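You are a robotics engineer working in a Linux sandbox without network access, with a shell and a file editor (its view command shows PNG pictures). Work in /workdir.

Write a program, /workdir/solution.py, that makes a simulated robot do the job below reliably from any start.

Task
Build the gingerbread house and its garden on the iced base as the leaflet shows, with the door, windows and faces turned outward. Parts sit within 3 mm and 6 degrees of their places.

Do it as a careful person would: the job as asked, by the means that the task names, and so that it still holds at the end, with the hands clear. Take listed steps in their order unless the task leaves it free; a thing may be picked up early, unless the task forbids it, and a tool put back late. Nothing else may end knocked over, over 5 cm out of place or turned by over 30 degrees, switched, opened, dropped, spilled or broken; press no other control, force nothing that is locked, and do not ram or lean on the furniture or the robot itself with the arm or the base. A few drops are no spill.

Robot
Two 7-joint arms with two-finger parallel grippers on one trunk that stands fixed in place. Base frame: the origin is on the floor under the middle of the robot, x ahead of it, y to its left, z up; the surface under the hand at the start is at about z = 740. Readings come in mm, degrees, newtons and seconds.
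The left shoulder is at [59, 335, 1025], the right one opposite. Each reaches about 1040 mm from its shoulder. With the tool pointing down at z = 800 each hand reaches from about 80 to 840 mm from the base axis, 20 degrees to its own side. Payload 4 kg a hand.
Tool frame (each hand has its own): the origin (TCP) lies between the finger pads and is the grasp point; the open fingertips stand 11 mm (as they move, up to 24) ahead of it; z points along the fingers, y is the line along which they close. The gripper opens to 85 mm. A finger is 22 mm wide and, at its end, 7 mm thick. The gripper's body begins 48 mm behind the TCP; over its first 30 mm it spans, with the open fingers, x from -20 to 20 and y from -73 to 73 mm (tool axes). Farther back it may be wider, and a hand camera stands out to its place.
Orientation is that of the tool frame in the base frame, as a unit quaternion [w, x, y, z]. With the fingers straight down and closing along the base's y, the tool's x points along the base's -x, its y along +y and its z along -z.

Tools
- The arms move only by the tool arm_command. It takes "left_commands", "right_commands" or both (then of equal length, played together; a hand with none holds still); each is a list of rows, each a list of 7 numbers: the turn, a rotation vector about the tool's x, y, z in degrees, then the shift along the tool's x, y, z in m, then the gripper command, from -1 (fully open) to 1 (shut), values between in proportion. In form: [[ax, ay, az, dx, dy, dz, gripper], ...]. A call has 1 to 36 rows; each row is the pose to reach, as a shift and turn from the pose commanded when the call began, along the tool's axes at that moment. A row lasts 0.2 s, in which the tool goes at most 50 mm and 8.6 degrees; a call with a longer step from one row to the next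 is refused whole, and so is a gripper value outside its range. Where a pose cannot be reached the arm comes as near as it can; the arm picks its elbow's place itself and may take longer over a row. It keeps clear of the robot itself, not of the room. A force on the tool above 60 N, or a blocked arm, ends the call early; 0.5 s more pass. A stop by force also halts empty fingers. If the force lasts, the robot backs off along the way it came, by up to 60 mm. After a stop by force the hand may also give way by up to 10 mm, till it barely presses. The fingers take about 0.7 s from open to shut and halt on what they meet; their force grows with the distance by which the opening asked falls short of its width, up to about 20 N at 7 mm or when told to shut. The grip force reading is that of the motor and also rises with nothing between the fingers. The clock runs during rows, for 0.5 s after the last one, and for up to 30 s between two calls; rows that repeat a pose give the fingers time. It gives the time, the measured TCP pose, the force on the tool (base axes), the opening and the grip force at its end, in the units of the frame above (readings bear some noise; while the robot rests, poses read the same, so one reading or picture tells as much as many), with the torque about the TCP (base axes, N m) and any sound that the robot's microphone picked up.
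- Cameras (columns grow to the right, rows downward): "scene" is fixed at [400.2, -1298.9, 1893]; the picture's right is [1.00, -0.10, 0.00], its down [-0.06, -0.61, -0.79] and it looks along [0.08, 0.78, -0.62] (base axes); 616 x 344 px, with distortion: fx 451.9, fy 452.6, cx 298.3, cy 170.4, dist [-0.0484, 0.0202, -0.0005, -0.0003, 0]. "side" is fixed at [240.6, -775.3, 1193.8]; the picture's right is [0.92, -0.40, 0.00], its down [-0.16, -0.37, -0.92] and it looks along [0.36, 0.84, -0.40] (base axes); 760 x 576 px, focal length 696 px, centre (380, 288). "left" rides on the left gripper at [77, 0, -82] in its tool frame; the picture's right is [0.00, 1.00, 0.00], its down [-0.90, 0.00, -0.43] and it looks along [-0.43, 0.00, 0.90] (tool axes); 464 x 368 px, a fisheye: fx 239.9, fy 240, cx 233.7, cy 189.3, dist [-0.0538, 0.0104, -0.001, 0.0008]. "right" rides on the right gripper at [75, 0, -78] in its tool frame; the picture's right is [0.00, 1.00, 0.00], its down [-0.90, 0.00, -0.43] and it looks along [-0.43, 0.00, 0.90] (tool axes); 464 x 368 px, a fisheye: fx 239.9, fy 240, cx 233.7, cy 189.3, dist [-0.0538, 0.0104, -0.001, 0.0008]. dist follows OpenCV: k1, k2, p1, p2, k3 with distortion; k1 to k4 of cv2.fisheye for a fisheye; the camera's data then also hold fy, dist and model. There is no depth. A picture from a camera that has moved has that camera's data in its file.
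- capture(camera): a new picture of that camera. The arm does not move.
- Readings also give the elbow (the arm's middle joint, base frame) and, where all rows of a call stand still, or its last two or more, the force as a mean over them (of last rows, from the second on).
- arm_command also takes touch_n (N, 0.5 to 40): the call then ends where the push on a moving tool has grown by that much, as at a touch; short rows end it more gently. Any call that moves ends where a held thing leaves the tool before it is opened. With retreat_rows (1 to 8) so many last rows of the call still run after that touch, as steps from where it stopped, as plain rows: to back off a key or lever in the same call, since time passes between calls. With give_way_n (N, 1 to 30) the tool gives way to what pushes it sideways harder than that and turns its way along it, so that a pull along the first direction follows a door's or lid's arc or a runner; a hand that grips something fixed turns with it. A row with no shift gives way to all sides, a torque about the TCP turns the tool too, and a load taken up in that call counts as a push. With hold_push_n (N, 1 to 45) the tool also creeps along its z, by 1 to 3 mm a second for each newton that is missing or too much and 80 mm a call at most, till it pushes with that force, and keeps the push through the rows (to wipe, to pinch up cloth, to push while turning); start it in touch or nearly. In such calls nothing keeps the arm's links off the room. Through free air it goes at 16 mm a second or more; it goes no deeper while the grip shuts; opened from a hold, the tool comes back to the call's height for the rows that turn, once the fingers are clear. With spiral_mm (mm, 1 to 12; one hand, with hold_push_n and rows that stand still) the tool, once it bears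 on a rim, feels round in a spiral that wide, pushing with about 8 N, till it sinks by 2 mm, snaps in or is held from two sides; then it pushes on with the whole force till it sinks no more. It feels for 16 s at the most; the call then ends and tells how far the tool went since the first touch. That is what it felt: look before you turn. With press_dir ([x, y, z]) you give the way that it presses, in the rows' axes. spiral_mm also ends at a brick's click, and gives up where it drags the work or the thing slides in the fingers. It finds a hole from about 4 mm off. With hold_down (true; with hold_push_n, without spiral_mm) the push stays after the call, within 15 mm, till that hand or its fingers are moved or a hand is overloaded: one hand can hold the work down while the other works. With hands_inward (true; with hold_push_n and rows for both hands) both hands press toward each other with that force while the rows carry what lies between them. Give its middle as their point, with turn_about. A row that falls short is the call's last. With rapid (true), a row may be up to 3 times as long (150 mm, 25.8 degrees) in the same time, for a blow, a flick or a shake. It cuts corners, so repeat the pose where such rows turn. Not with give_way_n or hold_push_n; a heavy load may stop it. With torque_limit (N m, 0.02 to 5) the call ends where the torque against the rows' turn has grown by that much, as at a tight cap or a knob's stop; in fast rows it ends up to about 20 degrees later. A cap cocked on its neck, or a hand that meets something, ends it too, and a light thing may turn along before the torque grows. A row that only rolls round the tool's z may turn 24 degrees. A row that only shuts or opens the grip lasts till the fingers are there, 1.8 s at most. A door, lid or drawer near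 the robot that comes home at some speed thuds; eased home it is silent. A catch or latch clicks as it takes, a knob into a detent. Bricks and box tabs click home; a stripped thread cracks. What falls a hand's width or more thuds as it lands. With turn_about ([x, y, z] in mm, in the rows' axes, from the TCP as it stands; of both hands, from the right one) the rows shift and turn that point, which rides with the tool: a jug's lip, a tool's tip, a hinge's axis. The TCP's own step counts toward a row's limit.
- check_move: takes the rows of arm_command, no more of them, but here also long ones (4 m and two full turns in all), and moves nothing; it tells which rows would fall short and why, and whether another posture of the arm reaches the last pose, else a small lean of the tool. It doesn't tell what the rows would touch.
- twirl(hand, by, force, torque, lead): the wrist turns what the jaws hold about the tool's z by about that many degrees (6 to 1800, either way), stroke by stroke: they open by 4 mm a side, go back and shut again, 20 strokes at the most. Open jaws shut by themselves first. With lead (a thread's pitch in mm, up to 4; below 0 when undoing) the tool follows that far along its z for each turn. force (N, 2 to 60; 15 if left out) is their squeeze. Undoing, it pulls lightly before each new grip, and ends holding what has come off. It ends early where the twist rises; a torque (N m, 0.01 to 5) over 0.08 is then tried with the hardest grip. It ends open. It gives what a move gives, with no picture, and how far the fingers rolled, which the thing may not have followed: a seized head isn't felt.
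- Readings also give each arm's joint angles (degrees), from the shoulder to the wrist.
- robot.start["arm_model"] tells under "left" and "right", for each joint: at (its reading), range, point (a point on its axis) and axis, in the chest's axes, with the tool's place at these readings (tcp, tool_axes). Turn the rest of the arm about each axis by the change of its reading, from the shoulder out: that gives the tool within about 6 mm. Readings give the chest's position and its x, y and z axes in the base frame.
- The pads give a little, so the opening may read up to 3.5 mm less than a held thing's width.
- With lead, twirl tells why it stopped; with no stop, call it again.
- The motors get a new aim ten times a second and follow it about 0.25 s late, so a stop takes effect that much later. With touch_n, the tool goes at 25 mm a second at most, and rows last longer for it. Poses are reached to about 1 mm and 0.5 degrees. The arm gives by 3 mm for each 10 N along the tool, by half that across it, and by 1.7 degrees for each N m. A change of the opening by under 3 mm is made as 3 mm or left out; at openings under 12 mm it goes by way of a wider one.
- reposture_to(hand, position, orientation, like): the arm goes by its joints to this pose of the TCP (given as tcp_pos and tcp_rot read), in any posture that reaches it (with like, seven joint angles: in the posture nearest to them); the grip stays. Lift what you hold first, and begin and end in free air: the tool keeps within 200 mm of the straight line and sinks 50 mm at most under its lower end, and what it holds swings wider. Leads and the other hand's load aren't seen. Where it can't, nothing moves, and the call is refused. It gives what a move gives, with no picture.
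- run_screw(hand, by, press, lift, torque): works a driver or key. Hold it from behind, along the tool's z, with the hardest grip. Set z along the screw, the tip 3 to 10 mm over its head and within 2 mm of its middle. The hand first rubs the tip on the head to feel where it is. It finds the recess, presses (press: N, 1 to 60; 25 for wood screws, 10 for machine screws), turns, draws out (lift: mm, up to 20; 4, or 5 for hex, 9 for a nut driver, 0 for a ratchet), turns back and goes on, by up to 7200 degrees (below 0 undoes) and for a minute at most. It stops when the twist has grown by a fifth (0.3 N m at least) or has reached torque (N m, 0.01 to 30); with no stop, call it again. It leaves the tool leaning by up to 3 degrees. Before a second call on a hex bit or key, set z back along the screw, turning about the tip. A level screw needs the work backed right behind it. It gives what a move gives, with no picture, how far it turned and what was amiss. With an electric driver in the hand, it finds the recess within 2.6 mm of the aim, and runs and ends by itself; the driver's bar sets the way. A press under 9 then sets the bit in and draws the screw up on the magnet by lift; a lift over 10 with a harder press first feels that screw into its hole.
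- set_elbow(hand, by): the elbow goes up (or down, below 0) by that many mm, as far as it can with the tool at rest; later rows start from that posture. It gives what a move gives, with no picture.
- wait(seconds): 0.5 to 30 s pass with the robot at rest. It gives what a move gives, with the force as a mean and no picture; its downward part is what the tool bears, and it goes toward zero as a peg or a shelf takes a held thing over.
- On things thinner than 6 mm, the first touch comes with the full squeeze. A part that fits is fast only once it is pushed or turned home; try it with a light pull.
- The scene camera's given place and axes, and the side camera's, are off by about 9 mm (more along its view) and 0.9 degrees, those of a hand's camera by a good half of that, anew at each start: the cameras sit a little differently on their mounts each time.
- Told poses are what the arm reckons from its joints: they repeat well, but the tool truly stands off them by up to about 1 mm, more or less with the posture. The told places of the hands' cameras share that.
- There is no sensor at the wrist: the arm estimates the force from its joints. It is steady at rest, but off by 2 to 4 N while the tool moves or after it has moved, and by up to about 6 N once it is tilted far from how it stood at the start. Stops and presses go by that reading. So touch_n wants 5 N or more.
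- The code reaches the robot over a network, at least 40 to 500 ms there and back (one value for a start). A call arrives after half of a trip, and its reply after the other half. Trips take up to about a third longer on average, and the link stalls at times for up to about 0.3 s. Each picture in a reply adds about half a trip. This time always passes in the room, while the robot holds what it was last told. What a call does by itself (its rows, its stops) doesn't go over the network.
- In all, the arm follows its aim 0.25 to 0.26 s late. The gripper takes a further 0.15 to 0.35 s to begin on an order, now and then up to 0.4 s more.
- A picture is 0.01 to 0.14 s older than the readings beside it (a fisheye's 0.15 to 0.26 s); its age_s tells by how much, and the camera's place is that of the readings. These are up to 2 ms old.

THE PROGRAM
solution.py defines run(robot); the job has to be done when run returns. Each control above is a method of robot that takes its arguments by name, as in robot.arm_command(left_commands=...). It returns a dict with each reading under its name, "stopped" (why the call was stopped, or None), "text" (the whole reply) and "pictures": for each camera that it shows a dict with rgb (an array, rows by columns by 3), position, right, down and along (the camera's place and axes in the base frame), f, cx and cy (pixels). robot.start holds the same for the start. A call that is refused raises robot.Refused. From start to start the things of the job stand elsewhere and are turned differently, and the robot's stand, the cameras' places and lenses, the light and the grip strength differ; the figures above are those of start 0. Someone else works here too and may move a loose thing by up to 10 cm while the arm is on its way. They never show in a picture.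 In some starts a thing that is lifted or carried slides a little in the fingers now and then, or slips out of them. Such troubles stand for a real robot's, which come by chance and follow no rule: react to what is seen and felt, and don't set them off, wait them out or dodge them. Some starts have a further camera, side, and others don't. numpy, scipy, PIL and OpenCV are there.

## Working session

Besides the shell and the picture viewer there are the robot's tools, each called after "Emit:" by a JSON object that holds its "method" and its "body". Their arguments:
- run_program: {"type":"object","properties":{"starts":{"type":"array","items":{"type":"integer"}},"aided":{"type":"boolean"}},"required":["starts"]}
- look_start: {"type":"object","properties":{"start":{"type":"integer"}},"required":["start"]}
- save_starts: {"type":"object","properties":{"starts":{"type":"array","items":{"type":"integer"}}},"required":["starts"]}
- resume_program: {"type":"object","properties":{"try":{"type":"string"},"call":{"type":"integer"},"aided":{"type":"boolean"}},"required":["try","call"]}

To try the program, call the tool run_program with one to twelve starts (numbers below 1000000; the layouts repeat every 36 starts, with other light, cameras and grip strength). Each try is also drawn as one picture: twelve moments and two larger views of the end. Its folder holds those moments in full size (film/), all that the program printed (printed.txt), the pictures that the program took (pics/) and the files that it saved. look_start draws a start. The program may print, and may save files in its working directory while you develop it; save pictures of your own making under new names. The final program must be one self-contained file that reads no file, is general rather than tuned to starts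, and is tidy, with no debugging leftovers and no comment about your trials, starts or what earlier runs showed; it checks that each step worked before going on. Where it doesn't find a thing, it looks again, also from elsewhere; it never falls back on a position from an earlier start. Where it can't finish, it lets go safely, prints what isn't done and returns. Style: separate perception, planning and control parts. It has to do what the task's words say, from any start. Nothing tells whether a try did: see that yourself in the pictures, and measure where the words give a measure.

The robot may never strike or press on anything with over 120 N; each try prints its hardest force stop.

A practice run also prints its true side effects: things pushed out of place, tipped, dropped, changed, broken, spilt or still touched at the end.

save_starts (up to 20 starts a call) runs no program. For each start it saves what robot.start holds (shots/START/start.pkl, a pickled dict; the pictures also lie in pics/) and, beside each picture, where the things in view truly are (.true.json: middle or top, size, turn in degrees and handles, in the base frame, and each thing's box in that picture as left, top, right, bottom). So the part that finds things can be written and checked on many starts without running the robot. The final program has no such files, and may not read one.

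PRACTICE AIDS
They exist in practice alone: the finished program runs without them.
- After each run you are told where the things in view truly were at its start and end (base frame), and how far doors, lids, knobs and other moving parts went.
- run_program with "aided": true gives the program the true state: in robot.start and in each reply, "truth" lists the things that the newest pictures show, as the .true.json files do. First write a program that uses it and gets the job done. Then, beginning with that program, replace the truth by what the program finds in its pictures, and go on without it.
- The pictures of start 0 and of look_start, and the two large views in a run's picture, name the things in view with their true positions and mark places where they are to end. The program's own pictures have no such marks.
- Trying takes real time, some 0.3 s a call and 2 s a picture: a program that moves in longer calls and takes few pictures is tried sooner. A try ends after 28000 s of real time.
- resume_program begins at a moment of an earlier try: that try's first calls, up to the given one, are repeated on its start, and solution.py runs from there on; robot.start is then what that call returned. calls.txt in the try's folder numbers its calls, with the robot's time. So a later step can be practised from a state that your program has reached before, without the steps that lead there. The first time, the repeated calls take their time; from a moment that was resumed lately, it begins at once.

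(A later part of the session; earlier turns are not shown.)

```bash
cd /workdir && cat src/5_control.py src/2_kit.py
```

```text
# =====================================================================================
# Control
# =====================================================================================

TOUCH, SQUEEZE = 7.0, 25.0     # N


class Setback(Trouble):
    """A step did not work, but may at another try."""


class Dropped(Setback):
    """A part has left the fingers."""


class Arm:
    """One arm with its gripper and camera. Poses are true ones, that is, corrected by the calibration."""

    def __init__(self, robot, side, readings):
        self.robot, self.side, self.readings = robot, side, readings
        self.sign = 1 if side == "left" else -1
        chest = make_pose(np.transpose(readings["chest axes"]), readings["chest position"])
        self.calibration = Calibration(readings["arm_model"][side], chest)
        self.aim, self.asked, self.load, self.other = self.told, 85.0, None, None

    def read(self, name):
        return self.readings["%s_%s" % (self.side, name)]

    @property
    def told(self):
        return make_pose(Rotation.from_quat(np.roll(self.read("tcp_rot"), -1)).as_matrix(), self.read("tcp_pos"))

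    @property
    def pose(self):
        return self.calibration.bend(self.calibration.joint_axes(self.read("joint angles"))) @ self.told

    @property
    def opening(self):
        return self.read("gripper_width")

    @property
    def hand(self):
        return Thing("hand", hand_model(round(self.opening)), self.pose)

    @property
    def twist(self):
        angle = twist(self.side, self.told)
        return angle + 360 * round((self.sign * self.read("joint angles")[6] - angle) / 360)

    def rows(self, steps):
        return {self.side + "_commands": [[*map(float, step[3:]), *map(float, step[:3] / 1000), 1 - 2 * self.asked / 85]
                                          for step in steps]}

    def send(self, steps, **options):
        """One call with these steps from the pose last commanded. Gives why it was stopped, if it was."""
        try:
            self.readings.update(self.robot.arm_command(**self.rows(steps), **options))
        except self.robot.Refused as refusal:
            raise Setback("a move was refused: %s" % refusal) from None
        stopped = self.readings["stopped"]
        self.aim = self.told if stopped else self.aim @ from_step(steps[-1])
        if self.load and self.read("finger_force") < (1.0 if "left the tool" in (stopped or "") else 0.4):
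            raise Dropped("the %s slipped out of the hand" % self.unload(None).name)
        return stopped

    def unload(self, support):
        part, self.load = self.load, None
        part.put(part.pose, support)
        return part

    def follow(self, poses, stride=42.0, **options):
        """Moves through poses, by at most 'stride' in a row. Gives why it was stopped, if it was."""
        back = self.told @ inverse(self.pose)
        path = even_steps([self.aim] + [back @ pose for pose in poses], stride, 7.8)
        path.append(path[-1])
        while path:
            steps = (to_step(inverse(self.aim) @ pose) for pose in path[:36])
            steps = list(itertools.takewhile(lambda step: norm(step[3:]) < 165, steps))
            path = path[len(steps):]
            if self.send(steps, **options):
                return self.readings["stopped"]
        # The commanded pose is not told; it is tracked, and drawn toward the measured one.
        miss = to_step(inverse(self.aim) @ self.told)
        self.aim = self.aim @ from_step(miss * (1.0 if norm(miss) > 4 else 0.3))
        return None

    def shift(self, shifts, stride, **options):
        """Moves by shifts from where the tool is. It is not turned, so it keeps its direction exactly."""
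        start = make_pose((self.pose @ inverse(self.told) @ self.aim)[:3, :3], self.pose[:3, 3])
        return self.follow([shifted(start, shift) for shift in shifts], stride, **options)

    def surroundings(self, scene):
        """What a route has to know: the openings, the load and the points to keep clear of."""
        cloud = np.r_[scene.cloud(without=[self.load]), apply(self.other.pose, self.other.hand.model.cloud)]
        return (self.opening, self.asked), self.load, cloud

    def go(self, way):
        if stopped := self.follow(way, 28.0 if self.load else 42.0):
            raise Setback("the %s arm was stopped: %s" % (self.side, stopped))

    def travel(self, pose, scene, opening=None):
        """Goes to a pose on a way that clears the things of the scene."""
        self.asked = self.asked if opening is None else opening
        for _ in range(2):
            self.go(route(self.side, self.pose, self.twist, pose, *self.surroundings(scene)))
            if max(gap(self.pose, pose)) < 3:
                return
        raise Setback("the %s arm falls short" % self.side)

    def carry_off(self, pose, scene):
        """Lifts the load off what it rests on, and takes it to a pose of the hand."""
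        rise = self.load.pose[:3, 2] * (TAB_DEPTH + 3)
        planner = low_route if self.load.model in (ROOF, STICK) else route
        way = planner(self.side, shifted(self.pose, rise), self.twist, pose, *self.surroundings(scene))
        self.shift([rise], 6)
        self.go(way)

    def heave(self, shift):
        """Squeezes what lies between this hand and the other, lifts it a little, moves it and sets it down."""
        way = even_steps([frame(*point) for point in (0 * UP, 12 * UP, shift + 12 * UP, shift)], 10, 8)
        way = [np.eye(4)] * 10 + way + way[-1:]
        own, others = ([np.r_[pose[:3, 3] @ arm.aim[:3, :3], 0, 0, 0] for pose in way] for arm in (self, self.other))
        self.send(own, **self.other.rows(others), hold_push_n=SQUEEZE, hands_inward=True)
        self.aim, self.other.aim = self.told, self.other.told

    def grip(self, opening):
        self.asked = opening
        self.send([np.zeros(6)] * 2)

    def grasp(self, hold):
        """Closes the fingers gently; where they stop short, again from wide open. Tells whether they hold something."""
        for attempt in range(5):
            self.grip(hold.squeezed - 0.07 * attempt)
            if self.read("finger_force") > 1.7 and self.opening > hold.width - 4:
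                return True
            self.grip(hold.wide)
        return False

    def look(self):
        picture = self.robot.capture(camera=self.side)["pictures"][self.side]
        fingers = solids_of([self.hand])[:len(finger_boxes(0))]
        return View(picture, self.calibration, self.read("joint angles"), fingers + solids_of([self.other.hand]))


# =====================================================================================
# The kit and the gripper
# =====================================================================================

TABLE_Z = 740.0
BASE_SIZE, RACK_SIZE, ROOF_SIZE = (300.0, 220.0, 16.0), (200.0, 190.0, 18.0), (104.0, 160.0, 7.0)
LEAFLET_FOOT = (380.0, 50.0, 0.0)
STICK_LENGTH, STICK_RADIUS = 150.0, 5.0
TAB_DEPTH = 12.0
APEX, PITCH = 121.6, 40.0
HOOK = (10.0, 0.0, 50.0)    # the centre of a cane's bend
STANDING = frame(rx=90)     # a standing cookie: x across, z up, its iced face toward -y


def tab(half):
    return [(half - 1.5, -TAB_DEPTH), (half, 1.5 - TAB_DEPTH), (half, 0)]


def on_slope(down, out):
    c, s = direction(PITCH)[:2]
    return down * c + out * s, APEX - down * s + out * c


def cookie(half_outline, icing=Features(), colour=BROWN):
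    plate = Prism(mirrored(half_outline), -3.5, 3.5, colour, STANDING)
    return Model([plate], plate.features(3.0, ANY & ~colour & ~RED) + icing.moved(STANDING))


def piping(lines, height):
    return sum((marks(line, height, LINE, PALE, BROWN) for line in lines), Features())


def slab(size, colour):
    """A board with rounded corners and its origin in the middle of its top."""
    x, y, radius = size[0] / 2 - 5, size[1] / 2 - 5, 5
    return Prism(mirrored(arc(x, -y, radius, -90, 0, 3) + arc(x, y, radius, 0, 90, 3)), -size[2], 0, colour)


def rod(start, end, radius, colour):
    axis = unit(np.subtract(end, start))
    side = unit(np.cross([0.3, 1.0, 0.1], axis))
    place = make_pose(np.c_[side, np.cross(axis, side), axis], start)
    return Prism(circle(0, 0, radius, 12), 0, norm(np.subtract(end, start)), colour, place)


def make_base():
    """The base, and a model of its slots alone."""
    slots = [(HOUSE_X, y, 63.4) for y in GABLE_Y] + [(x, y, 31.2) for x, y in GARDEN_SLOTS.values()]
    outlines = [rectangle(x, y, length, 10.3) for x, y, length in slots]
    outlines += [circle(x, CANE_Y, 5.55, 12) for x in CANE_X]
    cake, icing = slab(BASE_SIZE, BROWN), Prism(rectangle(0, 0, BASE_SIZE[0] - 20, BASE_SIZE[1] - 20), -1, 0.05, WHITE)
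    mouths = [Prism(rectangle(x, y, length + 3, 13), 0, 0.1, BROWN) for x, y, length in slots]
    rim, edges = cake.features(7.0, PALE), sum((marks(o, 0, EDGE, BROWN, PALE, True, 3.5) for o in outlines), Features())
    return Model([cake, icing] + mouths, edges + rim[rim.vectors[:, 0, 2] < -1]), Model([icing], edges)


def make_leaflet():
    """It leans back toward +y. The origin is the middle of the strip of table under its foot."""
    width, depth = LEAFLET_FOOT[:2]
    sheet = Prism(rectangle(0, 150, width, 300), -0.2, 0, WHITE, frame(y=-depth / 2, rx=58.5))
    foot = marks([(-width / 2, 110), (-width / 2, 0), (width / 2, 0), (width / 2, 110)], 0, EDGE, PALE, GREY, spacing=5.0)
    return Model([sheet], foot.moved(sheet.place))


def make_rack():
    board = slab(RACK_SIZE, TAN)
    return Model([board], board.features(7.0, PALE))


def make_roof():
    """Origin under the knob; x runs from the ridge to the eave and y along the ridge."""
    plate = Prism(rectangle(0, 0, *ROOF_SIZE[:2]), 0, 7, BROWN)
    knob = Prism(circle(0, 0, 9.6), 7, 24, RED)
    rows = {-46: range(-7, 8, 2), -26: (-2, 0, 2), -6: (-7, -5, -3, 3, 5, 7), 16.5: range(-6, 7, 2), 38: range(-7, 8, 2)}
    scallops = [arc(x, 9.5 * k, 9.5, -60, 60, 4) for x, places in rows.items() for k in places]
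    holes = [marks(rectangle(-21, y, 20.2, 9.2), 7, EDGE, PALE, BROWN, True) for y in (-50, 50)]
    features = plate.features(6.0, PALE | TAN) + knob.features(6.0, BROWN, False) + piping(scallops, 7.6)
    return Model([plate, knob], sum(holes, features))


def make_cane():
    """Origin where the stem enters its hole; the hook points along x. Only the hook's stripes are always alike."""
    path = [(x, 0, z) for x, z in [(0, -TAB_DEPTH), (0, HOOK[2])] + arc(HOOK[0], HOOK[2], 10.7, 160, -20, 10)]
    colours = [RED | PALE] + [RED, RED, PALE, PALE] * 3
    rods, features = [rod(a, b, 3.9, colour) for a, b, colour in zip(path, path[1:], colours)], Features()
    for piece in rods[1:]:
        features += piece.features(1.5, ~RED if piece.colour == RED else BROWN | TAN, False)
    for k, angle in enumerate(range(140, 0, -40)):
        joint = frame(*HOOK, ry=-angle) @ frame(10.7)
        features += Features([(3.9 * d, np.cross(UP, d), UP * (-1) ** (k + 1), d, d) for d in map(direction, range(0, 360, 15))],
                             [(EDGE, RED, PALE | DARK)] * 24).moved(joint)
    return Model(rods, features)


def make_stick():
    """Origin in its middle; it lies along x."""
    body = rod((-STICK_LENGTH / 2, 0, 0), (STICK_LENGTH / 2, 0, 0), STICK_RADIUS, RED | PALE)
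    return Model([body], body.features(4.0, BROWN))


# Where the parts go, in the frame of the base, whose garden lies toward -y
HOUSE_X, GABLE_Y = -30.0, (-15.0, 85.0)
CANE_X, CANE_Y = (-58.0, -14.0), -80.0
GARDEN_SLOTS = {"gingerbread man": (40.0, -72.0), "snowman": (105.0, -35.0), "forked tree": (105.0, 50.0),
                "left fence": (-108.0, -92.0), "right fence": (108.0, -92.0)}

GABLE_OUTLINE = (tab(30) + [(66, 0), (66, 66.2), (55.7, 74.8), (54.35, 72), (54.35, 36), (45.65, 36), (45.65, 72),
                            (44.2, 76), (44.2, 84.5)]
                 + [on_slope(*p) for p in ((40, 0), (40, 9), (38, 12), (24, 12), (22, 9), (22, 0), (0, 0))])
TREE_SIDE = [(33, 0), (33, 13), (17.5, 35), (26, 35), (13.5, 57), (20.5, 57)]
WINDOW_BARS = [line for s in (-1, 1) for k in (-1, 0, 1)
               for line in ([(21 * s + 12 * k, 22), (21 * s + 12 * k, 46)], [(11 * s, 34 + 14 * k), (31 * s, 34 + 14 * k)])]
FENCE_BARS = [[(x, 4), (x, 26)] for x in (-25.5, -8.5, 8.5, 25.5)] + [[(-29, z), (29, z)] for z in (9.5, 19.5)]

BASE, SLOTS = make_base()
LEAFLET = make_leaflet()
RACK = make_rack()
ROOF = make_roof()
CANE = make_cane()
STICK = make_stick()
DOOR_GABLE = cookie(GABLE_OUTLINE, marks([(15, 7)] + arc(0, 35.5, 15, 0, 180, 9) + [(-15, 7)], 4, EDGE, RED, ANY & ~RED))
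WINDOW_GABLE = cookie(GABLE_OUTLINE)
WALL = cookie([(43.7, 0), (45.65, 3), (45.65, 38), (54.35, 38), (54.35, 3), (56.3, 0), (68, 0), (68, 74)],
              piping(WINDOW_BARS, 4))
FENCE = cookie(tab(14) + [(34, 0), (34, 25.5), (25.5, 35), (17, 25.5), (8.5, 35), (0, 25.5)], piping(FENCE_BARS, 4))
MAN = cookie(tab(14) + [(17.3, 6), (16, 11), (10.7, 19.5), (10.7, 34)] + arc(19, 40, 6, -90, 90, 5)
             + arc(0, 57, 12, -66, 90, 7))
SNOWMAN = cookie(tab(14) + arc(0, 17, 20, -45, 66, 7) + arc(0, 46, 13, -45, 90, 6),
                 marks(arc(0, 17, 18.3, -45, 225, 16), 3.8, EDGE, PALE, BROWN | TAN))
FORKED_TREE = cookie(tab(14) + TREE_SIDE + [(10.5, 76), (5.8, 76), (4.35, 73), (4.35, 40)], colour=BROWN | GREEN)
POINTED_TREE = cookie([(0, 42), (4.35, 42), (4.35, 3), (5.8, 0)] + TREE_SIDE + [(0, 96)], colour=BROWN | GREEN)

# What stands in each rack: name, model and pose in the rack's frame, whose front lies toward -y
RACK_CONTENTS = {
    "wall rack": [("window gable", WINDOW_GABLE, frame(-12.5, 72)), ("door gable", DOOR_GABLE, frame(-12.5, 24)),
                  ("rear wall", WALL, frame(-12.5, -24, -TAB_DEPTH)), ("front wall", WALL, frame(-12.5, -72, -TAB_DEPTH))],
    "garden rack": [("forked tree", FORKED_TREE, frame(-52, 65)), ("pointed tree", POINTED_TREE, frame(52, 65, -TAB_DEPTH)),
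                    ("gingerbread man", MAN, frame(-70, 0)), ("snowman", SNOWMAN, frame(4, 0)),
                    ("first fence", FENCE, frame(-52, -65)), ("second fence", FENCE, frame(52, -65)),
                    ("front cane", CANE, frame(72.6, -20, ry=5.5)), ("rear cane", CANE, frame(72.6, 20, ry=5.5))]}


def on_table(model, pose):
    """The pose in which a thing rests level on the table there."""
    return frame(*pose[:2, 3], TABLE_Z - model.bounds[0, 2], rz=heading(pose))


CAMERA = np.array([76.0, 0.0, -80.0])       # in the tool frame


def fingertip(opening):
    """How far the fingertips stand ahead of the TCP."""
    return math.sqrt(57.0 ** 2 - (opening / 2 - 5) ** 2) - 32.6


def finger_boxes(opening):
    """Boxes (lowest and highest corner, in the tool frame) around the fingers and their links."""
    h, t = opening / 2, fingertip(opening)
    finger = [(11, h, h + 7.5, t - 38, t), (11, h, h + 14, t - 43, t - 6), (14, h, min(h + 33, 74), t - 54, t - 42),
              (17, min(h, 15), min(h + 46, 74), t - 70, t - 54)]
    boxes = [((-x, a, z0), (x, b, z1)) for x, y0, y1, z0, z1 in finger for a, b in ((y0, y1), (-y1, -y0))]
    span = 66 + opening / 10
    return np.array(boxes + [((-20, -span, -88), (20, span, -46))])


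def hand_boxes(opening):
    """The fingers, the gripper's body, the cameras and the wrist."""
    rest = [((-57, -45, -190), (39, 45, -78)), ((39, -18, -125), (101, 18, -79)),
            ((39, -48, -190), (86, 48, -120)), ((-48, -48, -360), (48, 48, -190))]
    return np.r_[finger_boxes(opening), rest]


@functools.cache
def hand_model(opening):
    return Model([Prism(rectangle(*(a + b)[:2] / 2, *(b - a)[:2]), a[2], b[2], DARK) for a, b in hand_boxes(opening)], Features())
```

```bash
cd /workdir && cat src/4_planning.py
```

```text
# =====================================================================================
# Planning
# =====================================================================================

SHOULDERS = {"left": np.array([59.0, 335.0, 1025.0]), "right": np.array([59.0, -335.0, 1025.0])}
UPPER_ARM, FOREARM, WRIST = 421.0, 314.5, 309.5
MAX_REACH, MAX_TWIST = 726.0, 162.0
FINGERS_DOWN = frame(ry=180)
NEAR_EDGE = 275.0       # nothing is moved nearer to the robot than this, lest it leave the table
STICK_ROOM = 85.0       # the stick can be picked up beside the house from this distance to the base
HOVER = 10.0     # how far a held part stays from everything while it is lined up


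class Trouble(Exception):
    """A step did not work or cannot be done."""


def forearm(side, point, axis):
    """The forearm's direction and the wrist's distance from the shoulder, for a TCP and a tool axis."""
    reach = point - WRIST * axis - SHOULDERS[side]
    line, distance = unit(reach), np.clip(norm(reach, axis=-1, keepdims=True), 200.0, 733.0)
    along = (UPPER_ARM ** 2 - FOREARM ** 2 + distance ** 2) / (2 * distance)
    across = unit(np.cross(UP, line))
    elbow = unit(np.cross(line, across) + across * (0.3 if side == "left" else -0.3))
    return unit(line * (distance - along) - elbow * np.sqrt(UPPER_ARM ** 2 - along ** 2)), norm(reach, axis=-1)


def tool_pose(side, point, axis, twist_angle):
    """The pose with this TCP and tool axis in which the last joint stands at about this angle."""
    y = unit(np.cross(axis, forearm(side, point, axis)[0]))
    return make_pose(np.c_[np.cross(y, axis), y, axis], point) @ frame(rz=twist_angle)


def posture(side, poses):
    """For tool poses: the wrist's distance from the shoulder, its bend and its twist."""
    x, y, axis, point = np.moveaxis(poses[..., :3, :], -1, 0)
    arm, distance = forearm(side, point, axis)
    bend = np.arccos(np.clip(dot(arm, axis), -1, 1))
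    return distance, np.degrees(bend), np.degrees(np.arctan2(-dot(arm, y), dot(arm, x)))


def twist(side, poses):
    return posture(side, poses)[2]


def strain(side, poses):
    """How near the arm is to its limits in tool poses; over 1 is out of reach."""
    distance, bend, turn = posture(side, poses)
    near_trunk = np.maximum(420 - poses[..., 0, 3] + WRIST * poses[..., 0, 2], 0) / 220
    return np.max(np.abs([(distance - 540) / (MAX_REACH - 540), (bend - 62) / 50, turn / MAX_TWIST, near_trunk]), axis=0)


def within_reach(side, pose, pivot, limit=MAX_REACH):
    """The pose, leaned about a point toward the shoulder as far as the arm's length needs."""
    for _ in range(8):
        wrist = pose[:3, 3] - WRIST * pose[:3, 2]
        excess = norm(wrist - SHOULDERS[side]) - limit
        if excess < 0.1:
            break
        axis = np.cross(unit(wrist - SHOULDERS[side]), wrist - pivot)
        pose = turned(pose, unit(axis) * min(math.degrees(excess / norm(axis)), 10.0), pivot)
    return pose


def gaze(side, target, distance, twist_angle, tilt=(0.0, 0.0, 0.0)):
    """A tool pose that points down at a target from a distance, so that its camera has it in clear view."""
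    axis = unit(0.15 * unit(target - SHOULDERS[side]) - UP + tilt)
    leaned = within_reach(side, tool_pose(side, target - axis * distance, axis, 0.0), target, 700.0)
    return tool_pose(side, leaned[:3, 3], leaned[:3, 2], twist_angle)


def clearance(boxes, pose, cloud):
    """The distance of boxes, given in the frame of a pose, from the table and from a cloud of points."""
    free = (np.minimum(boxes[:, 0] * pose[2, :3], boxes[:, 1] * pose[2, :3]).sum(1) + pose[2, 3]).min() - TABLE_Z
    free, points = min(free, 20.0), pose[:3, :3].T @ (cloud - pose[:3, 3]).T
    points = points[:, ((points > boxes.min((0, 1))[:, None] - 20) & (points < boxes.max((0, 1))[:, None] + 20)).all(0)]
    beyond = np.maximum(np.maximum(boxes[:, 0, :, None] - points, points - boxes[:, 1, :, None]), 0)
    return min(free, math.sqrt((beyond ** 2).sum(1).min(initial=np.inf)))


def raised(side, course, length, start, end, openings, load, cloud, low=False):
    """Poses along a course (the pose at a share of the way and a height), raised until the hand and its load are clear."""
    boxes = np.r_[finger_boxes(min(openings)), hand_boxes(max(openings))]
    pivot = UP * fingertip(min(openings)) if load is None else load.local[:3, 3]

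    def room(pose):
        free = clearance(boxes, pose, cloud)
        return free if load is None else min(free, clearance(load.model.bounds[None], pose @ load.local, cloud) + 6 * low)

    ends = [(pose[:3, 3], room(pose)) for pose in (start, end)]

    @functools.cache
    def station(share, z):
        """The pose there, and whether it is too near to something."""
        pose = course(share, z)
        pose = within_reach(side, pose, apply(pose, pivot), MAX_REACH + 3)
        return pose, room(pose) < min([18.0] + [0.7 * free - 0.5 + 0.2 * norm(pose[:3, 3] - at) for at, free in ends])

    shares = np.linspace(0, 1, 2 + int(length / 12))
    heights = np.interp(shares, (0, 1), (start[2, 3], end[2, 3]))
    if load:
        heights[1:-1] = heights.min() + (0 if low else 20)
    for _ in range(45):
        heights = np.max(heights - length * np.abs(shares - shares[:, None]) * (2 if low else 1), axis=1)
        poses, tight = zip(*map(station, shares, heights))
        if not any(tight):
            return [*poses, end]
        heights += 8 * np.array(tight)
    raise Trouble("no clear way for the %s hand" % side)


def route(side, start, start_twist, end, openings, load, cloud):
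    """The straight way from start to end, over what stands between them."""
    turn = twist(side, end) - start_twist

    def course(share, z):
        axis, point = (start + (end - start) * share)[:3, 2:].T
        return tool_pose(side, np.r_[point[:2], z], unit(axis), start_twist + turn * share)

    length = norm((end - start)[:2, 3]) + 1.5 * abs(turn) + 100 * norm((end - start)[:3, 2])
    return raised(side, course, length, start, end, openings, load, cloud)


def low_route(side, start, start_twist, end, openings, load, cloud):
    """The way that holds a load high, where a fall would break it, for the shortest time.

    The load stays level and is turned on its way to a point beside its goal. It is tilted at the last.
    """
    first, last = start @ load.local, end @ load.local
    turn = start_twist - twist(side, end)
    turn += (heading(last) - heading(first) - turn + 180) % 360 - 180
    tilts = [to_step(inverse(level(pose)) @ pose) for pose in (first, last)]
    across = unit(np.cross(UP, (last - first)[:3, 3]))

    def by_way_of(aside, bulge):
        corner = norm((shifted(last, aside) - first)[:2, 3]) + abs(turn) + abs(bulge) + 1
        length = corner + norm(aside)

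        def course(share, z):
            early, late = min(share * length / corner, 1.0), smooth(1 - (1 - share) * length / max(norm(aside), 110))
            point = (first[:3, 3] + (last - first)[:3, 3] * early + across * bulge * math.sin(math.pi * early)
                     + aside * np.interp(share * length, (0, corner, length), (0, 1, 0)))
            pose = frame(*point, rz=heading(first) + turn * early) @ from_step(tilts[0] * (1 - early) + tilts[1] * late)
            pose = pose @ inverse(load.local)
            return shifted(pose, UP * (z - pose[2, 3]))

        return raised(side, course, length, start, end, openings, load, cloud, True)

    def risk(way):
        tools = np.array(even_steps(way, 10.0, 2.8))
        loads = (tools @ load.local)[:, :3, 3]
        if strain(side, tools).max() > 1.04 or loads[:, 0].min() < min(loads[0, 0] - 1, NEAR_EDGE + 20):
            return np.inf
        return sum(0.05 + smooth((z - TABLE_Z - 25) / 80) for z in loads[:, 2])

    def ranked(asides, bulges):
        found = []
        for aside, bulge in itertools.product(asides, bulges):
            with contextlib.suppress(Trouble):
                found.append((risk(way := by_way_of(aside, bulge)), way, aside))
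        return sorted(found, key=lambda entry: entry[0])

    def has_room(aside):
        waiting = frame(*(last[:3, 3] + aside)[:2], TABLE_Z + 35, rz=heading(last))
        return unit(aside) @ unit((last - first)[:3, 3]) < 0.8 and clearance(load.model.bounds[None], waiting, cloud) > 5

    plain = ranked(filter(has_room, (direction(angle) * size for angle in range(0, 360, 30) for size in (60, 105, 150, 195))), [0])
    bent = ranked([aside for _, _, aside in plain[:4]], (-100, -50, 50, 100))
    return min([route(side, start, start_twist, end, openings, load, cloud)] + [way for _, way, _ in plain[:1] + bent[:1]], key=risk)


def viewpoints(scene, side, twist_now, part):
    """Poses from which a hand's camera sees a part face on, the best first and each from another side."""
    target = apply(part.pose, part.model.middle)
    normal = part.pose[:3, 2] if part.model in (ROOF, STICK) else part.pose[:3, 1]
    cloud, others = scene.cloud(), solids_of([thing for thing in scene if thing is not part])
    axes = [-direction(turn) * direction(tilt)[1] - UP * direction(tilt)[0] for turn in range(0, 360, 30) for tilt in (10, 28)]
    poses = np.array([tool_pose(side, target - axis * distance, axis, angle)
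                      for axis in axes for distance in (110, 150) for angle in range(-135, 136, 45)])
    poses = poses[strain(side, poses) < 0.95]
    eyes, points = poses[:, :3, :3] @ CAMERA + poses[:, :3, 3], apply(part.pose, part.model.cloud[::5])
    seen = (first_hits(others, eye, points - eye)[0] > 0.99 for eye in eyes)
    worth = (np.abs(unit(eyes - target) @ normal) * [share.mean() for share in seen]
             - norm(eyes - target, axis=1) / 1000 - np.abs(twist(side, poses) - twist_now) / 1500)
    taken = []
    for k in np.argsort(-worth):
        if all(norm(eyes[k] - eye) > 110 for eye in taken) and clearance(hand_boxes(85), poses[k], cloud) >= 20:
            taken.append(eyes[k])
            yield poses[k]


class Hold:
    """A way to hold a thing: the tool's pose in the thing's frame and the openings that go with it.

    The open hand comes and goes along the thing's z, or along its own axis if 'axial'.
    """

    def __init__(self, anchor, depth, width, squeezed, play, cost, leans=(0,), axial=False):
        self.tool = anchor @ FINGERS_DOWN @ frame(z=depth - fingertip(width))
        self.way_out = anchor[:3, 2] if axial else UP
        self.width, self.squeezed, self.cost, self.leans = width, squeezed, cost, np.array(leans)
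        self.wide, self.loose, self.by_faces = width + 2 * play, width + play, width == 7


def face_hold(anchor, cost):
    """A cookie by its faces. It breaks in a harder grip, and it may be leaned in its slot for reach."""
    return Hold(anchor, 12, 7, 6.4, 8, cost, (0, -3, 3, -6, 6))


def cookie_holds(*anchors):
    """With the hand tilted in the cookie's plane."""
    return [face_hold(frame(x, 0, z, ry=tilt) @ frame(rz=flip), abs(tilt) / 35 + abs(x) / 12)
            for x, z in anchors for tilt in (0, -12, 12, -24, 24, -35, 35) for flip in (0, 180)]


def peg_holds():
    """A gable by one of its pegs, which lets the hand lean far out of its plane."""
    x, z = on_slope(31, 2)
    return [Hold(frame(rz=turn) @ frame(x, 0, z, ry=PITCH) @ frame(rx=tilt, z=abs(tilt) / 16) @ frame(rz=flip), 0, 18, 17.2, 6, 5,
                 axial=True)
            for turn in (0, 180) for tilt in (-24, -14, 14, 24) for flip in (-90, 90)]


def branch_holds():
    """By the branches on one side, which leaves room for the forked tree."""
    return [face_hold(frame(rz=turn) @ frame(7 + direction(tilt) @ (11, 12, 0), 0, 60 - tilt / 4, ry=tilt) @ frame(rz=flip), tilt / 35)
            for turn in (0, 180) for tilt in (0, 12, 24, 35) for flip in (0, 180)]


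def tip_holds():
    """A tree by the tips of its top branches, which lets the hand lean far out of its plane."""
    return [Hold(frame(z=57, rx=tilt) @ frame(rz=turn), 10, 41, 39.6, 6, 4 + abs(tilt) / 35)
            for tilt in (-15, 15, -25, 25, -35, 35) for turn in (-90, 90)]


def knob_holds():
    """By the knob, with the lowest corner of the fingers just clear of the roof."""
    return [Hold(frame(z=8 + np.abs(direction(tilt)) @ (12, 11, 0), ry=tilt, rz=turn), 12, 19.2, 17.8, 8, abs(tilt) / 40)
            for turn in range(0, 360, 30) for tilt in (0, -14, 14, -27, 27, -40, 40)]


def cane_holds():
    """Across the hook, which keeps the hand slim toward the house."""
    return [Hold(frame(10.2, shift, 57 - abs(tilt) / 9, rx=tilt) @ frame(rz=turn), 12, 29, 24.5, 6,
                 abs(tilt) / 35 + abs(shift) / 12)
            for shift in (0, -6, 6) for tilt in (0, -12, 12, -24, 24, -35, 35) for turn in (-90, 90)]


def stick_holds(spots, squeezed):
    """From above, with the lowest corner of the fingers just under the stick's axis."""
    return [Hold(frame(x + 7 * np.sign(tilt), 0, 11 * abs(direction(tilt)[1]) - 3.4, ry=tilt) @ frame(rz=flip),
                 0, 10, squeezed, 7, abs(tilt) / 4 + abs(x) / 20)
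            for x in spots for tilt in (0, -12, 12, -24, 24) for flip in (0, 180)]


HOLDS = {DOOR_GABLE: cookie_holds((0, 103)) + peg_holds(), WINDOW_GABLE: cookie_holds((0, 103)) + peg_holds(),
         WALL: cookie_holds((0, 62)), FENCE: cookie_holds((0, 24), (-12, 24), (12, 24), (-24, 24), (24, 24)),
         MAN: cookie_holds((0, 57)), SNOWMAN: cookie_holds((0, 47)), FORKED_TREE: cookie_holds((0, 58)) + tip_holds(),
         POINTED_TREE: branch_holds() + tip_holds(), ROOF: knob_holds(), CANE: cane_holds(),
         STICK: stick_holds((0, -25, 25, -50, 50), 7.2)}


class Place:
    """Where a part belongs: its equally good poses, and its way there along its own z.

    The part is clear of all at 'depth' above its seat, meets what guides it at 'entry', and is let
    go at 'release' from its seat. 'guides' names the places of the parts that it has to fit. It is
    set again if it is seen off by more than 'slack' (mm, degrees). It is lined up 'aside' along its
    y, where it shows against the icing rather than against its slot.
    """

    def __init__(self, name, model, poses, depth=TAB_DEPTH, entry=TAB_DEPTH, guides=(), release=np.eye(4), slack=(4.0, 6.0),
                 aside=0.0):
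        self.name, self.model, self.poses, self.release, self.aside = name, model, poses, release, aside
        self.depth, self.entry, self.guides, self.slack = depth, entry, guides, slack


def leaflet_steps():
    """The places on the base in the order of the leaflet; those in one list take parts that are alike."""
    house, gables = frame(HOUSE_X, np.mean(GABLE_Y)), ("door gable", "window gable")
    slot = {name: frame(*centre) for name, centre in GARDEN_SLOTS.items()}
    x, z = on_slope(ROOF_SIZE[0] / 2 + 0.5, 0)
    ridge = house @ frame(z=APEX + STICK_RADIUS / direction(90 - PITCH)[0])
    sides = (("right", 0), ("left", 180))
    return [[Place("door gable", DOOR_GABLE, [frame(HOUSE_X, GABLE_Y[0])])],
            [Place("window gable", WINDOW_GABLE, [frame(HOUSE_X, GABLE_Y[1], rz=180)])],
< truncated lines 287-293 >
...n sides],
            [Place("pointed tree", POINTED_TREE, [slot["forked tree"] @ frame(rz=turn) for turn in (-90, 90)],
                   76, 40, ("forked tree",))],
            [Place(name + " cane", CANE, [frame(x, CANE_Y, rz=turn)], 9, 9, (), frame(z=1.0), (4.0, 10.0))
             for (name, turn), x in zip(sides, CANE_X[::-1])]]


def guided(goal, model, guides):
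    """The goal, shifted as the parts that it has to fit (pairs of a true and a planned pose) stand off."""
    shifts = []
    for true, planned in guides:
        crossing = apply(inverse(planned) @ goal, model.middle) * (1, 0, 1)
        shifts.append((apply(true, crossing) - apply(planned, crossing)) * (1, 1, 0))
    return shifted(goal, np.clip(np.mean(shifts, axis=0), -2, 2)) if shifts else goal


def strain_cost(side, tools, limit=1.0):
    """The cost of reaching each of some groups of tool poses; infinite beyond the limit."""
    worst = strain(side, tools).max(-1)
    return np.where(worst > limit, np.inf, 6 * np.maximum(worst - 0.6, 0) ** 2 + 100 * np.maximum(worst - 0.95, 0))


def crowding_cost(tools, opening, cloud):
    free = min(clearance(hand_boxes(opening), tool, cloud) for tool in tools)
    return max(10 - free, 0) / 5 if free > 0.5 else np.inf


class Pick:
    """The cheapest way for one hand to take a part in one hold. A cane may first be given a spin in its hole."""

    def __init__(self, side, part, hold, cloud, spin=0):
        self.side, self.part, self.hold, self.spin, self.cost = side, part, hold, spin, np.inf
        tools = np.array([[self.tool(lean, rise) for rise in (0, TAB_DEPTH + 3)] for lean in hold.leans])
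        costs = hold.cost + 0.25 * np.abs(hold.leans) + abs(spin) / 90 + strain_cost(side, tools)
        for k in np.argsort(costs):
            if costs[k] < self.cost:
                cost = costs[k] + crowding_cost(tools[k], self.opening(hold.leans[k]), cloud)
                if cost < self.cost:
                    self.cost, self.lean, self.twist = cost, hold.leans[k], twist(side, tools[k, 0])

    def tool(self, lean, rise=0.0):
        start = along_line(*self.part.pose[:3, [3, 0]].T) if len(self.hold.leans) > 1 else spun(self.part.pose, self.spin)
        return start @ frame(rx=lean) @ frame(*self.hold.way_out * rise) @ self.hold.tool

    def opening(self, lean):
        """Wide enough to pass the top of a part that does not yet lean as the hand does."""
        if len(self.hold.leans) == 1:
            return self.hold.wide
        top = apply(inverse(self.tool(lean)) @ self.part.pose, (0, 0, self.part.model.bounds[1, 2]))
        return self.hold.wide + 2 * abs(top[1])


class Plan:
    """A pick, and the pose of a place to which it brings the part.

    A cane's tip is steered along the camera's line of sight, so that it does not matter how far
    off the tip is. The roof must not stand in that line.
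    """

    def __init__(self, pick, place, goal):
        self.pick, self.place, self.goal, self.cost = pick, place, goal, pick.cost
        eye = apply(pick.hold.tool, CAMERA)
        self.slope = eye * (1, 1, 0) / (eye[2] + TAB_DEPTH) * (place.model is CANE)
        self.hover = shifted(self.over(place.depth + HOVER), (0, place.aside, 0) - 4 * unit(self.slope))
        self.tools = np.array([goal @ place.release @ pose @ pick.hold.tool for pose in (np.eye(4), self.hover)])
        toward_house = goal[1, :3] @ self.slope
        self.cost += np.inf if toward_house > 0.22 else 2.0 * (toward_house > -0.2 and place.model is CANE)

    def over(self, rise):
        """The part's pose on its way down, relative to where it is let go."""
        return frame(*(UP * rise + self.slope * max(rise - self.place.entry - 1, 0)))


def picks_for(scene, part):
    """The ways to take a part that touch nothing else."""
    cloud = scene.cloud(without=[part])
    cloud = cloud[norm(cloud - part.pose[:3, 3], axis=1) < 300]
    spins = (0, -90, 90) if part.model is CANE and part.parent.model is RACK else (0,)
    picks = (Pick(side, part, hold, cloud, spin) for side in SHOULDERS for hold in HOLDS[part.model] for spin in spins)
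    return [pick for pick in picks if pick.cost < np.inf]


def spinning_pick(scene, cane, angle):
    """The best way to hold a cane for a spin in its hole."""
    cloud = scene.cloud(without=[cane])

    def cost(pick):
        way = np.array([turned(pick.tool(0), UP * angle * share, cane.pose[:3, 3]) for share in (0.25, 0.5, 0.75, 1.0)])
        return pick.cost + strain_cost(pick.side, way) + crowding_cost(way, pick.hold.loose, cloud) + 99 * (abs(pick.twist - angle) > 170)

    return min((pick for pick in picks_for(scene, cane) if not pick.spin), key=cost)


def crossing_cost(scene, roof, goal):
    """The cost of the tall things, other than the house, between a roof and the front of its eave."""
    cloud = scene.cloud(without=scene.family(scene["base"]) + [roof])
    way = np.linspace(roof.pose[:3, 3], goal[:3, 3] + direction(heading(goal)) * 130, 12)
    return np.mean([(cloud[norm((cloud - point)[:, :2], axis=1) < 100, 2] - TABLE_Z - 20).max(initial=0) for point in way]) / 6


def step_plans(scene, parts, places, origin):
    """The plans for each pair of a part and a place, whose poses are given in the frame 'origin'."""
    plans = {}
    for part in parts:
        cloud, picks = scene.cloud(without=[part]), picks_for(scene, part)
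        for place in places:
            near = cloud[norm(cloud - (origin @ place.poses[0])[:3, 3], axis=1) < 300]
            plans[part, place] = [Plan(pick, place, goal) for pick in picks for goal in place.poses]
            crossing = crossing_cost(scene, part, origin @ place.poses[0]) if part.model is ROOF else 0.0
            for plan in (plan for plan in plans[part, place] if plan.cost < np.inf):
                plan.cost += crowding_cost(origin @ plan.tools, plan.pick.hold.loose, near) + crossing
    return plans


def cheapest(plans, origin, limit):
    """The cost of the best of some plans, with the reach at the place, and that plan. 99 stands for none."""
    best = (99.0, None)
    for side in SHOULDERS:
        own = [plan for plan in plans if plan.pick.side == side and plan.cost < np.inf]
        if own:
            tools = origin @ np.array([plan.tools for plan in own])
            turning = np.abs(twist(side, tools[:, 0]) - [plan.pick.twist for plan in own]) / 400
            costs = strain_cost(side, tools, limit) + turning + [plan.cost for plan in own]
            best = min(best, (costs.min(), own[costs.argmin()]), key=lambda entry: entry[0])
    return best


def pair_up(plans, origin, limit=1.0):
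    """Pairs like parts with their places at the least cost. Gives the costs and plans, cheapest first."""
    parts, places = (list(dict.fromkeys(keys)) for keys in zip(*plans))
    best = {pair: cheapest(options, origin, limit) for pair, options in plans.items()}
    pairings = [[best[pair] for pair in zip(order, places)] for order in itertools.permutations(parts)]
    return sorted(min(pairings, key=lambda pairing: sum(cost for cost, _ in pairing)), key=lambda entry: entry[0])


def forecast(scene, steps):
    """The plans of all steps, each made as if those before were done and the base stood free."""
    scene, result = scene.copy(), []
    base = scene["base"]
    base.put(shifted(level(base.pose), (0, 3000, 0)), None)
    for places in steps:
        parts = [thing for thing in scene if thing.model is places[0].model and thing.parent is not base]
        if places[0].model is not STICK:
            result.append(step_plans(scene, parts, places, base.pose))
        for part, place in zip(parts, places):
            part.put(base.pose @ place.poses[0], base)
    return result


class Move:
    """A shift of the base by open fingers behind its edges: one hand pushes it, two hands lift it between them."""

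    GAP = 7.0

    def __init__(self, tools, shift):
        self.tools, self.shift = tools, shift


def edge_tools(base, turn, skew, tilts):
    """Tool poses behind the edge that faces away from a side of the base, for a push through its middle at a skew."""
    depth, width = BASE_SIZE[:2] if turn % 180 == 0 else BASE_SIZE[1::-1]
    along = np.clip(-depth / 2 * math.tan(math.radians(skew)), 56 - width / 2, width / 2 - 56)
    edge = base.pose @ frame(rz=turn) @ frame(-depth / 2, along)
    for deepest, tilt, flip in itertools.product((12.0, 7.5, 4.5), tilts, (0, 180)):
        c, s = direction(tilt)[:2]
        drop = deepest - 11 * abs(s)
        foot = level(edge) @ frame(-Move.GAP - (11 + max(s, 0) * drop) / c, 0, -drop, ry=tilt)
        yield foot @ frame(rz=flip) @ FINGERS_DOWN @ frame(z=-fingertip(85))


class Leeway:
    """How far the base, and a hand at its edge, can be shifted without touching anything else."""

    def __init__(self, scene, ignored=()):
        self.base, self.everything = scene["base"], scene.cloud(without=ignored)
        self.cloud = scene.cloud(without=scene.family(self.base) + [scene["peppermint stick"]])
        around = [thing for thing in scene if thing.parent is None and thing.model not in (BASE, STICK)]
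        self.feet = [apply(thing.pose, thing.model.cloud[thing.model.cloud[:, 2] < 30]) for thing in around]

    def of_base(self, line):
        """Ever longer shifts along a line."""
        needed = [min(margin(BASE, self.base.pose, foot) - 1, 15) for foot in self.feet]
        nearest = apply(self.base.pose, BASE.cloud)[:, 0].min()

        def free(shift):
            return (all(margin(BASE, shifted(self.base.pose, shift), foot) >= need for foot, need in zip(self.feet, needed))
                    and nearest + shift[0] >= min(nearest, NEAR_EDGE))

        return list(itertools.takewhile(free, np.outer(np.arange(12, 200, 12), line)))

    def of_hand(self, sides, tools, shifts):
        """The hand and its pose that go along with the most of these shifts, and those shifts."""
        best = ((0, 0.0), None, None)
        for side, tool in itertools.product(sides, [tool for tool in tools if clearance(hand_boxes(85), tool, self.everything) > 1]):
            way = [tool] + [shifted(tool, shift + unit(shift) * Move.GAP) for shift in shifts]
            way = list(itertools.takewhile(lambda pose: strain(side, pose) < 1 and clearance(hand_boxes(85), pose, self.cloud) > 3, way))
            if way:
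                cost = strain_cost(side, np.array(way)) + slant(tool @ FINGERS_DOWN) / 35 + tool[2, 3] / 4
                best = max(best, ((len(way) - 1, -cost), side, tool), key=lambda option: option[0])
        return {best[1]: best[2]}, shifts[:best[0][0]]


def pushes(scene, ignored=()):
    """The straight pushes of the base by one hand."""
    leeway, base = Leeway(scene, ignored), scene["base"]
    for turn, skew in itertools.product(range(0, 360, 90), range(-27, 28, 9)):
        tools, shifts = leeway.of_hand(SHOULDERS, edge_tools(base, turn, skew, (0, 12, -12, 24, -24, 35)),
                                       leeway.of_base(direction(heading(base.pose) + turn + skew)))
        yield from (Move(tools, shift) for shift in shifts)


def lifts(scene, way):
    """The straight moves of the base between both hands that lead more or less one way."""
    leeway, base = Leeway(scene), scene["base"]
    to_the_right = max(range(0, 360, 90), key=lambda turn: -direction(heading(base.pose) + turn)[1])
    for line in (line for line in map(direction, range(0, 360, 12)) if line @ way > 0.3):
        tools, shifts = {}, leeway.of_base(line)
        for side, turn in zip(SHOULDERS, (to_the_right, to_the_right + 180)):
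            tool, shifts = leeway.of_hand([side], edge_tools(base, turn, 0, (0, -12)), shifts)
            tools.update(tool)
        yield from (Move(tools, shift) for shift in shifts)


def reaching_push(scene, steps, ignored=()):
    """The push that best brings the places of some steps within reach; None if they are, or if none helps."""
    plans, origin = forecast(scene, steps), level(scene["base"].pose)

    def cost(shift):
        return sum(cost for step in plans for cost, _ in pair_up(step, shifted(origin, shift), 0.99)) + norm(shift) / 15

    if (now := cost(np.zeros(3))) < 99:
        return None
    push = min(pushes(scene, ignored), key=lambda push: cost(push.shift), default=None)
    return push if push and cost(push.shift) < now - 50 else None


def stick_margins(scene, shift):
    """How far the stick is from the base at the start, the middle and the end of a shift."""
    stick = stick_axis(scene["peppermint stick"].pose)
    return [margin(BASE, shifted(scene["base"].pose, shift * share), stick) for share in (0, 0.5, 1)]


def freeing_push(scene):
    """A short push of the base away from the stick, or else one that shoves the stick a little, to make room for that."""
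    options = [(stick_margins(scene, push.shift)[2], push) for push in pushes(scene)]
    wanted = 60 if any(free > 28 for free, _ in options) else -30
    return min(options, key=lambda option: abs(option[0] - wanted) + (norm(option[1].shift) + option[1].shift[0]) / 8,
               default=(0, None))[1]


def baring_move(scene):
    """The next move that works the stick out from under the base.

    The stick stays behind when the base is lifted and moved downhill. Where there is no room for
    that, the base is pushed uphill, which rolls the stick along and makes the room.
    """
    downhill = unit(scene["base"].pose[:3, 2] * (1, 1, 0))
    lift = max(lifts(scene, downhill), key=lambda move: move.shift @ downhill, default=None)
    if lift and lift.shift @ downhill > 30:
        return lift
    return max(pushes(scene), key=lambda move: -move.shift @ downhill, default=None)


def parking_places(scene, shift):
    """Free spots on the table for the stick, clear of the base's way, the best first."""
    base = scene["base"]
    cloud = np.vstack([scene.cloud(without=[scene["peppermint stick"]])[::2]]
                      + [apply(shifted(base.pose, shift * share), BASE.cloud[::3]) for share in (0.5, 1)])

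    def worth(spot):
        from_base = min(margin(BASE, shifted(base.pose, step), stick_axis(spot)) for step in (0, shift))
        return min(margin(STICK, spot, cloud), 45) + min(from_base, STICK_ROOM + 10) - norm(spot[:2, 3] - (480, 0)) / 30

    spots = [frame(x, y, TABLE_Z + STICK_RADIUS, rz=turn) for x in range(340, 741, 25) for y in range(-400, 401, 40)
             for turn in (0, 45, 90, 135)]
    spots = sorted((spot for spot in spots if stick_axis(spot)[:, 0].min() > NEAR_EDGE + 15), key=worth, reverse=True)
    return [Place("free spot", STICK, [spot, spot @ frame(rz=180)], 20, 3, (), frame(z=0.5)) for spot in spots[:40]]


def parking_plan(scene, shift, picks):
    """The plan that brings the stick to the best free spot with one of some picks, or None."""
    for place in parking_places(scene, shift):
        if plan := cheapest([Plan(pick, place, goal) for pick in picks for goal in place.poses], np.eye(4), 0.95)[1]:
            return plan
    return None
```

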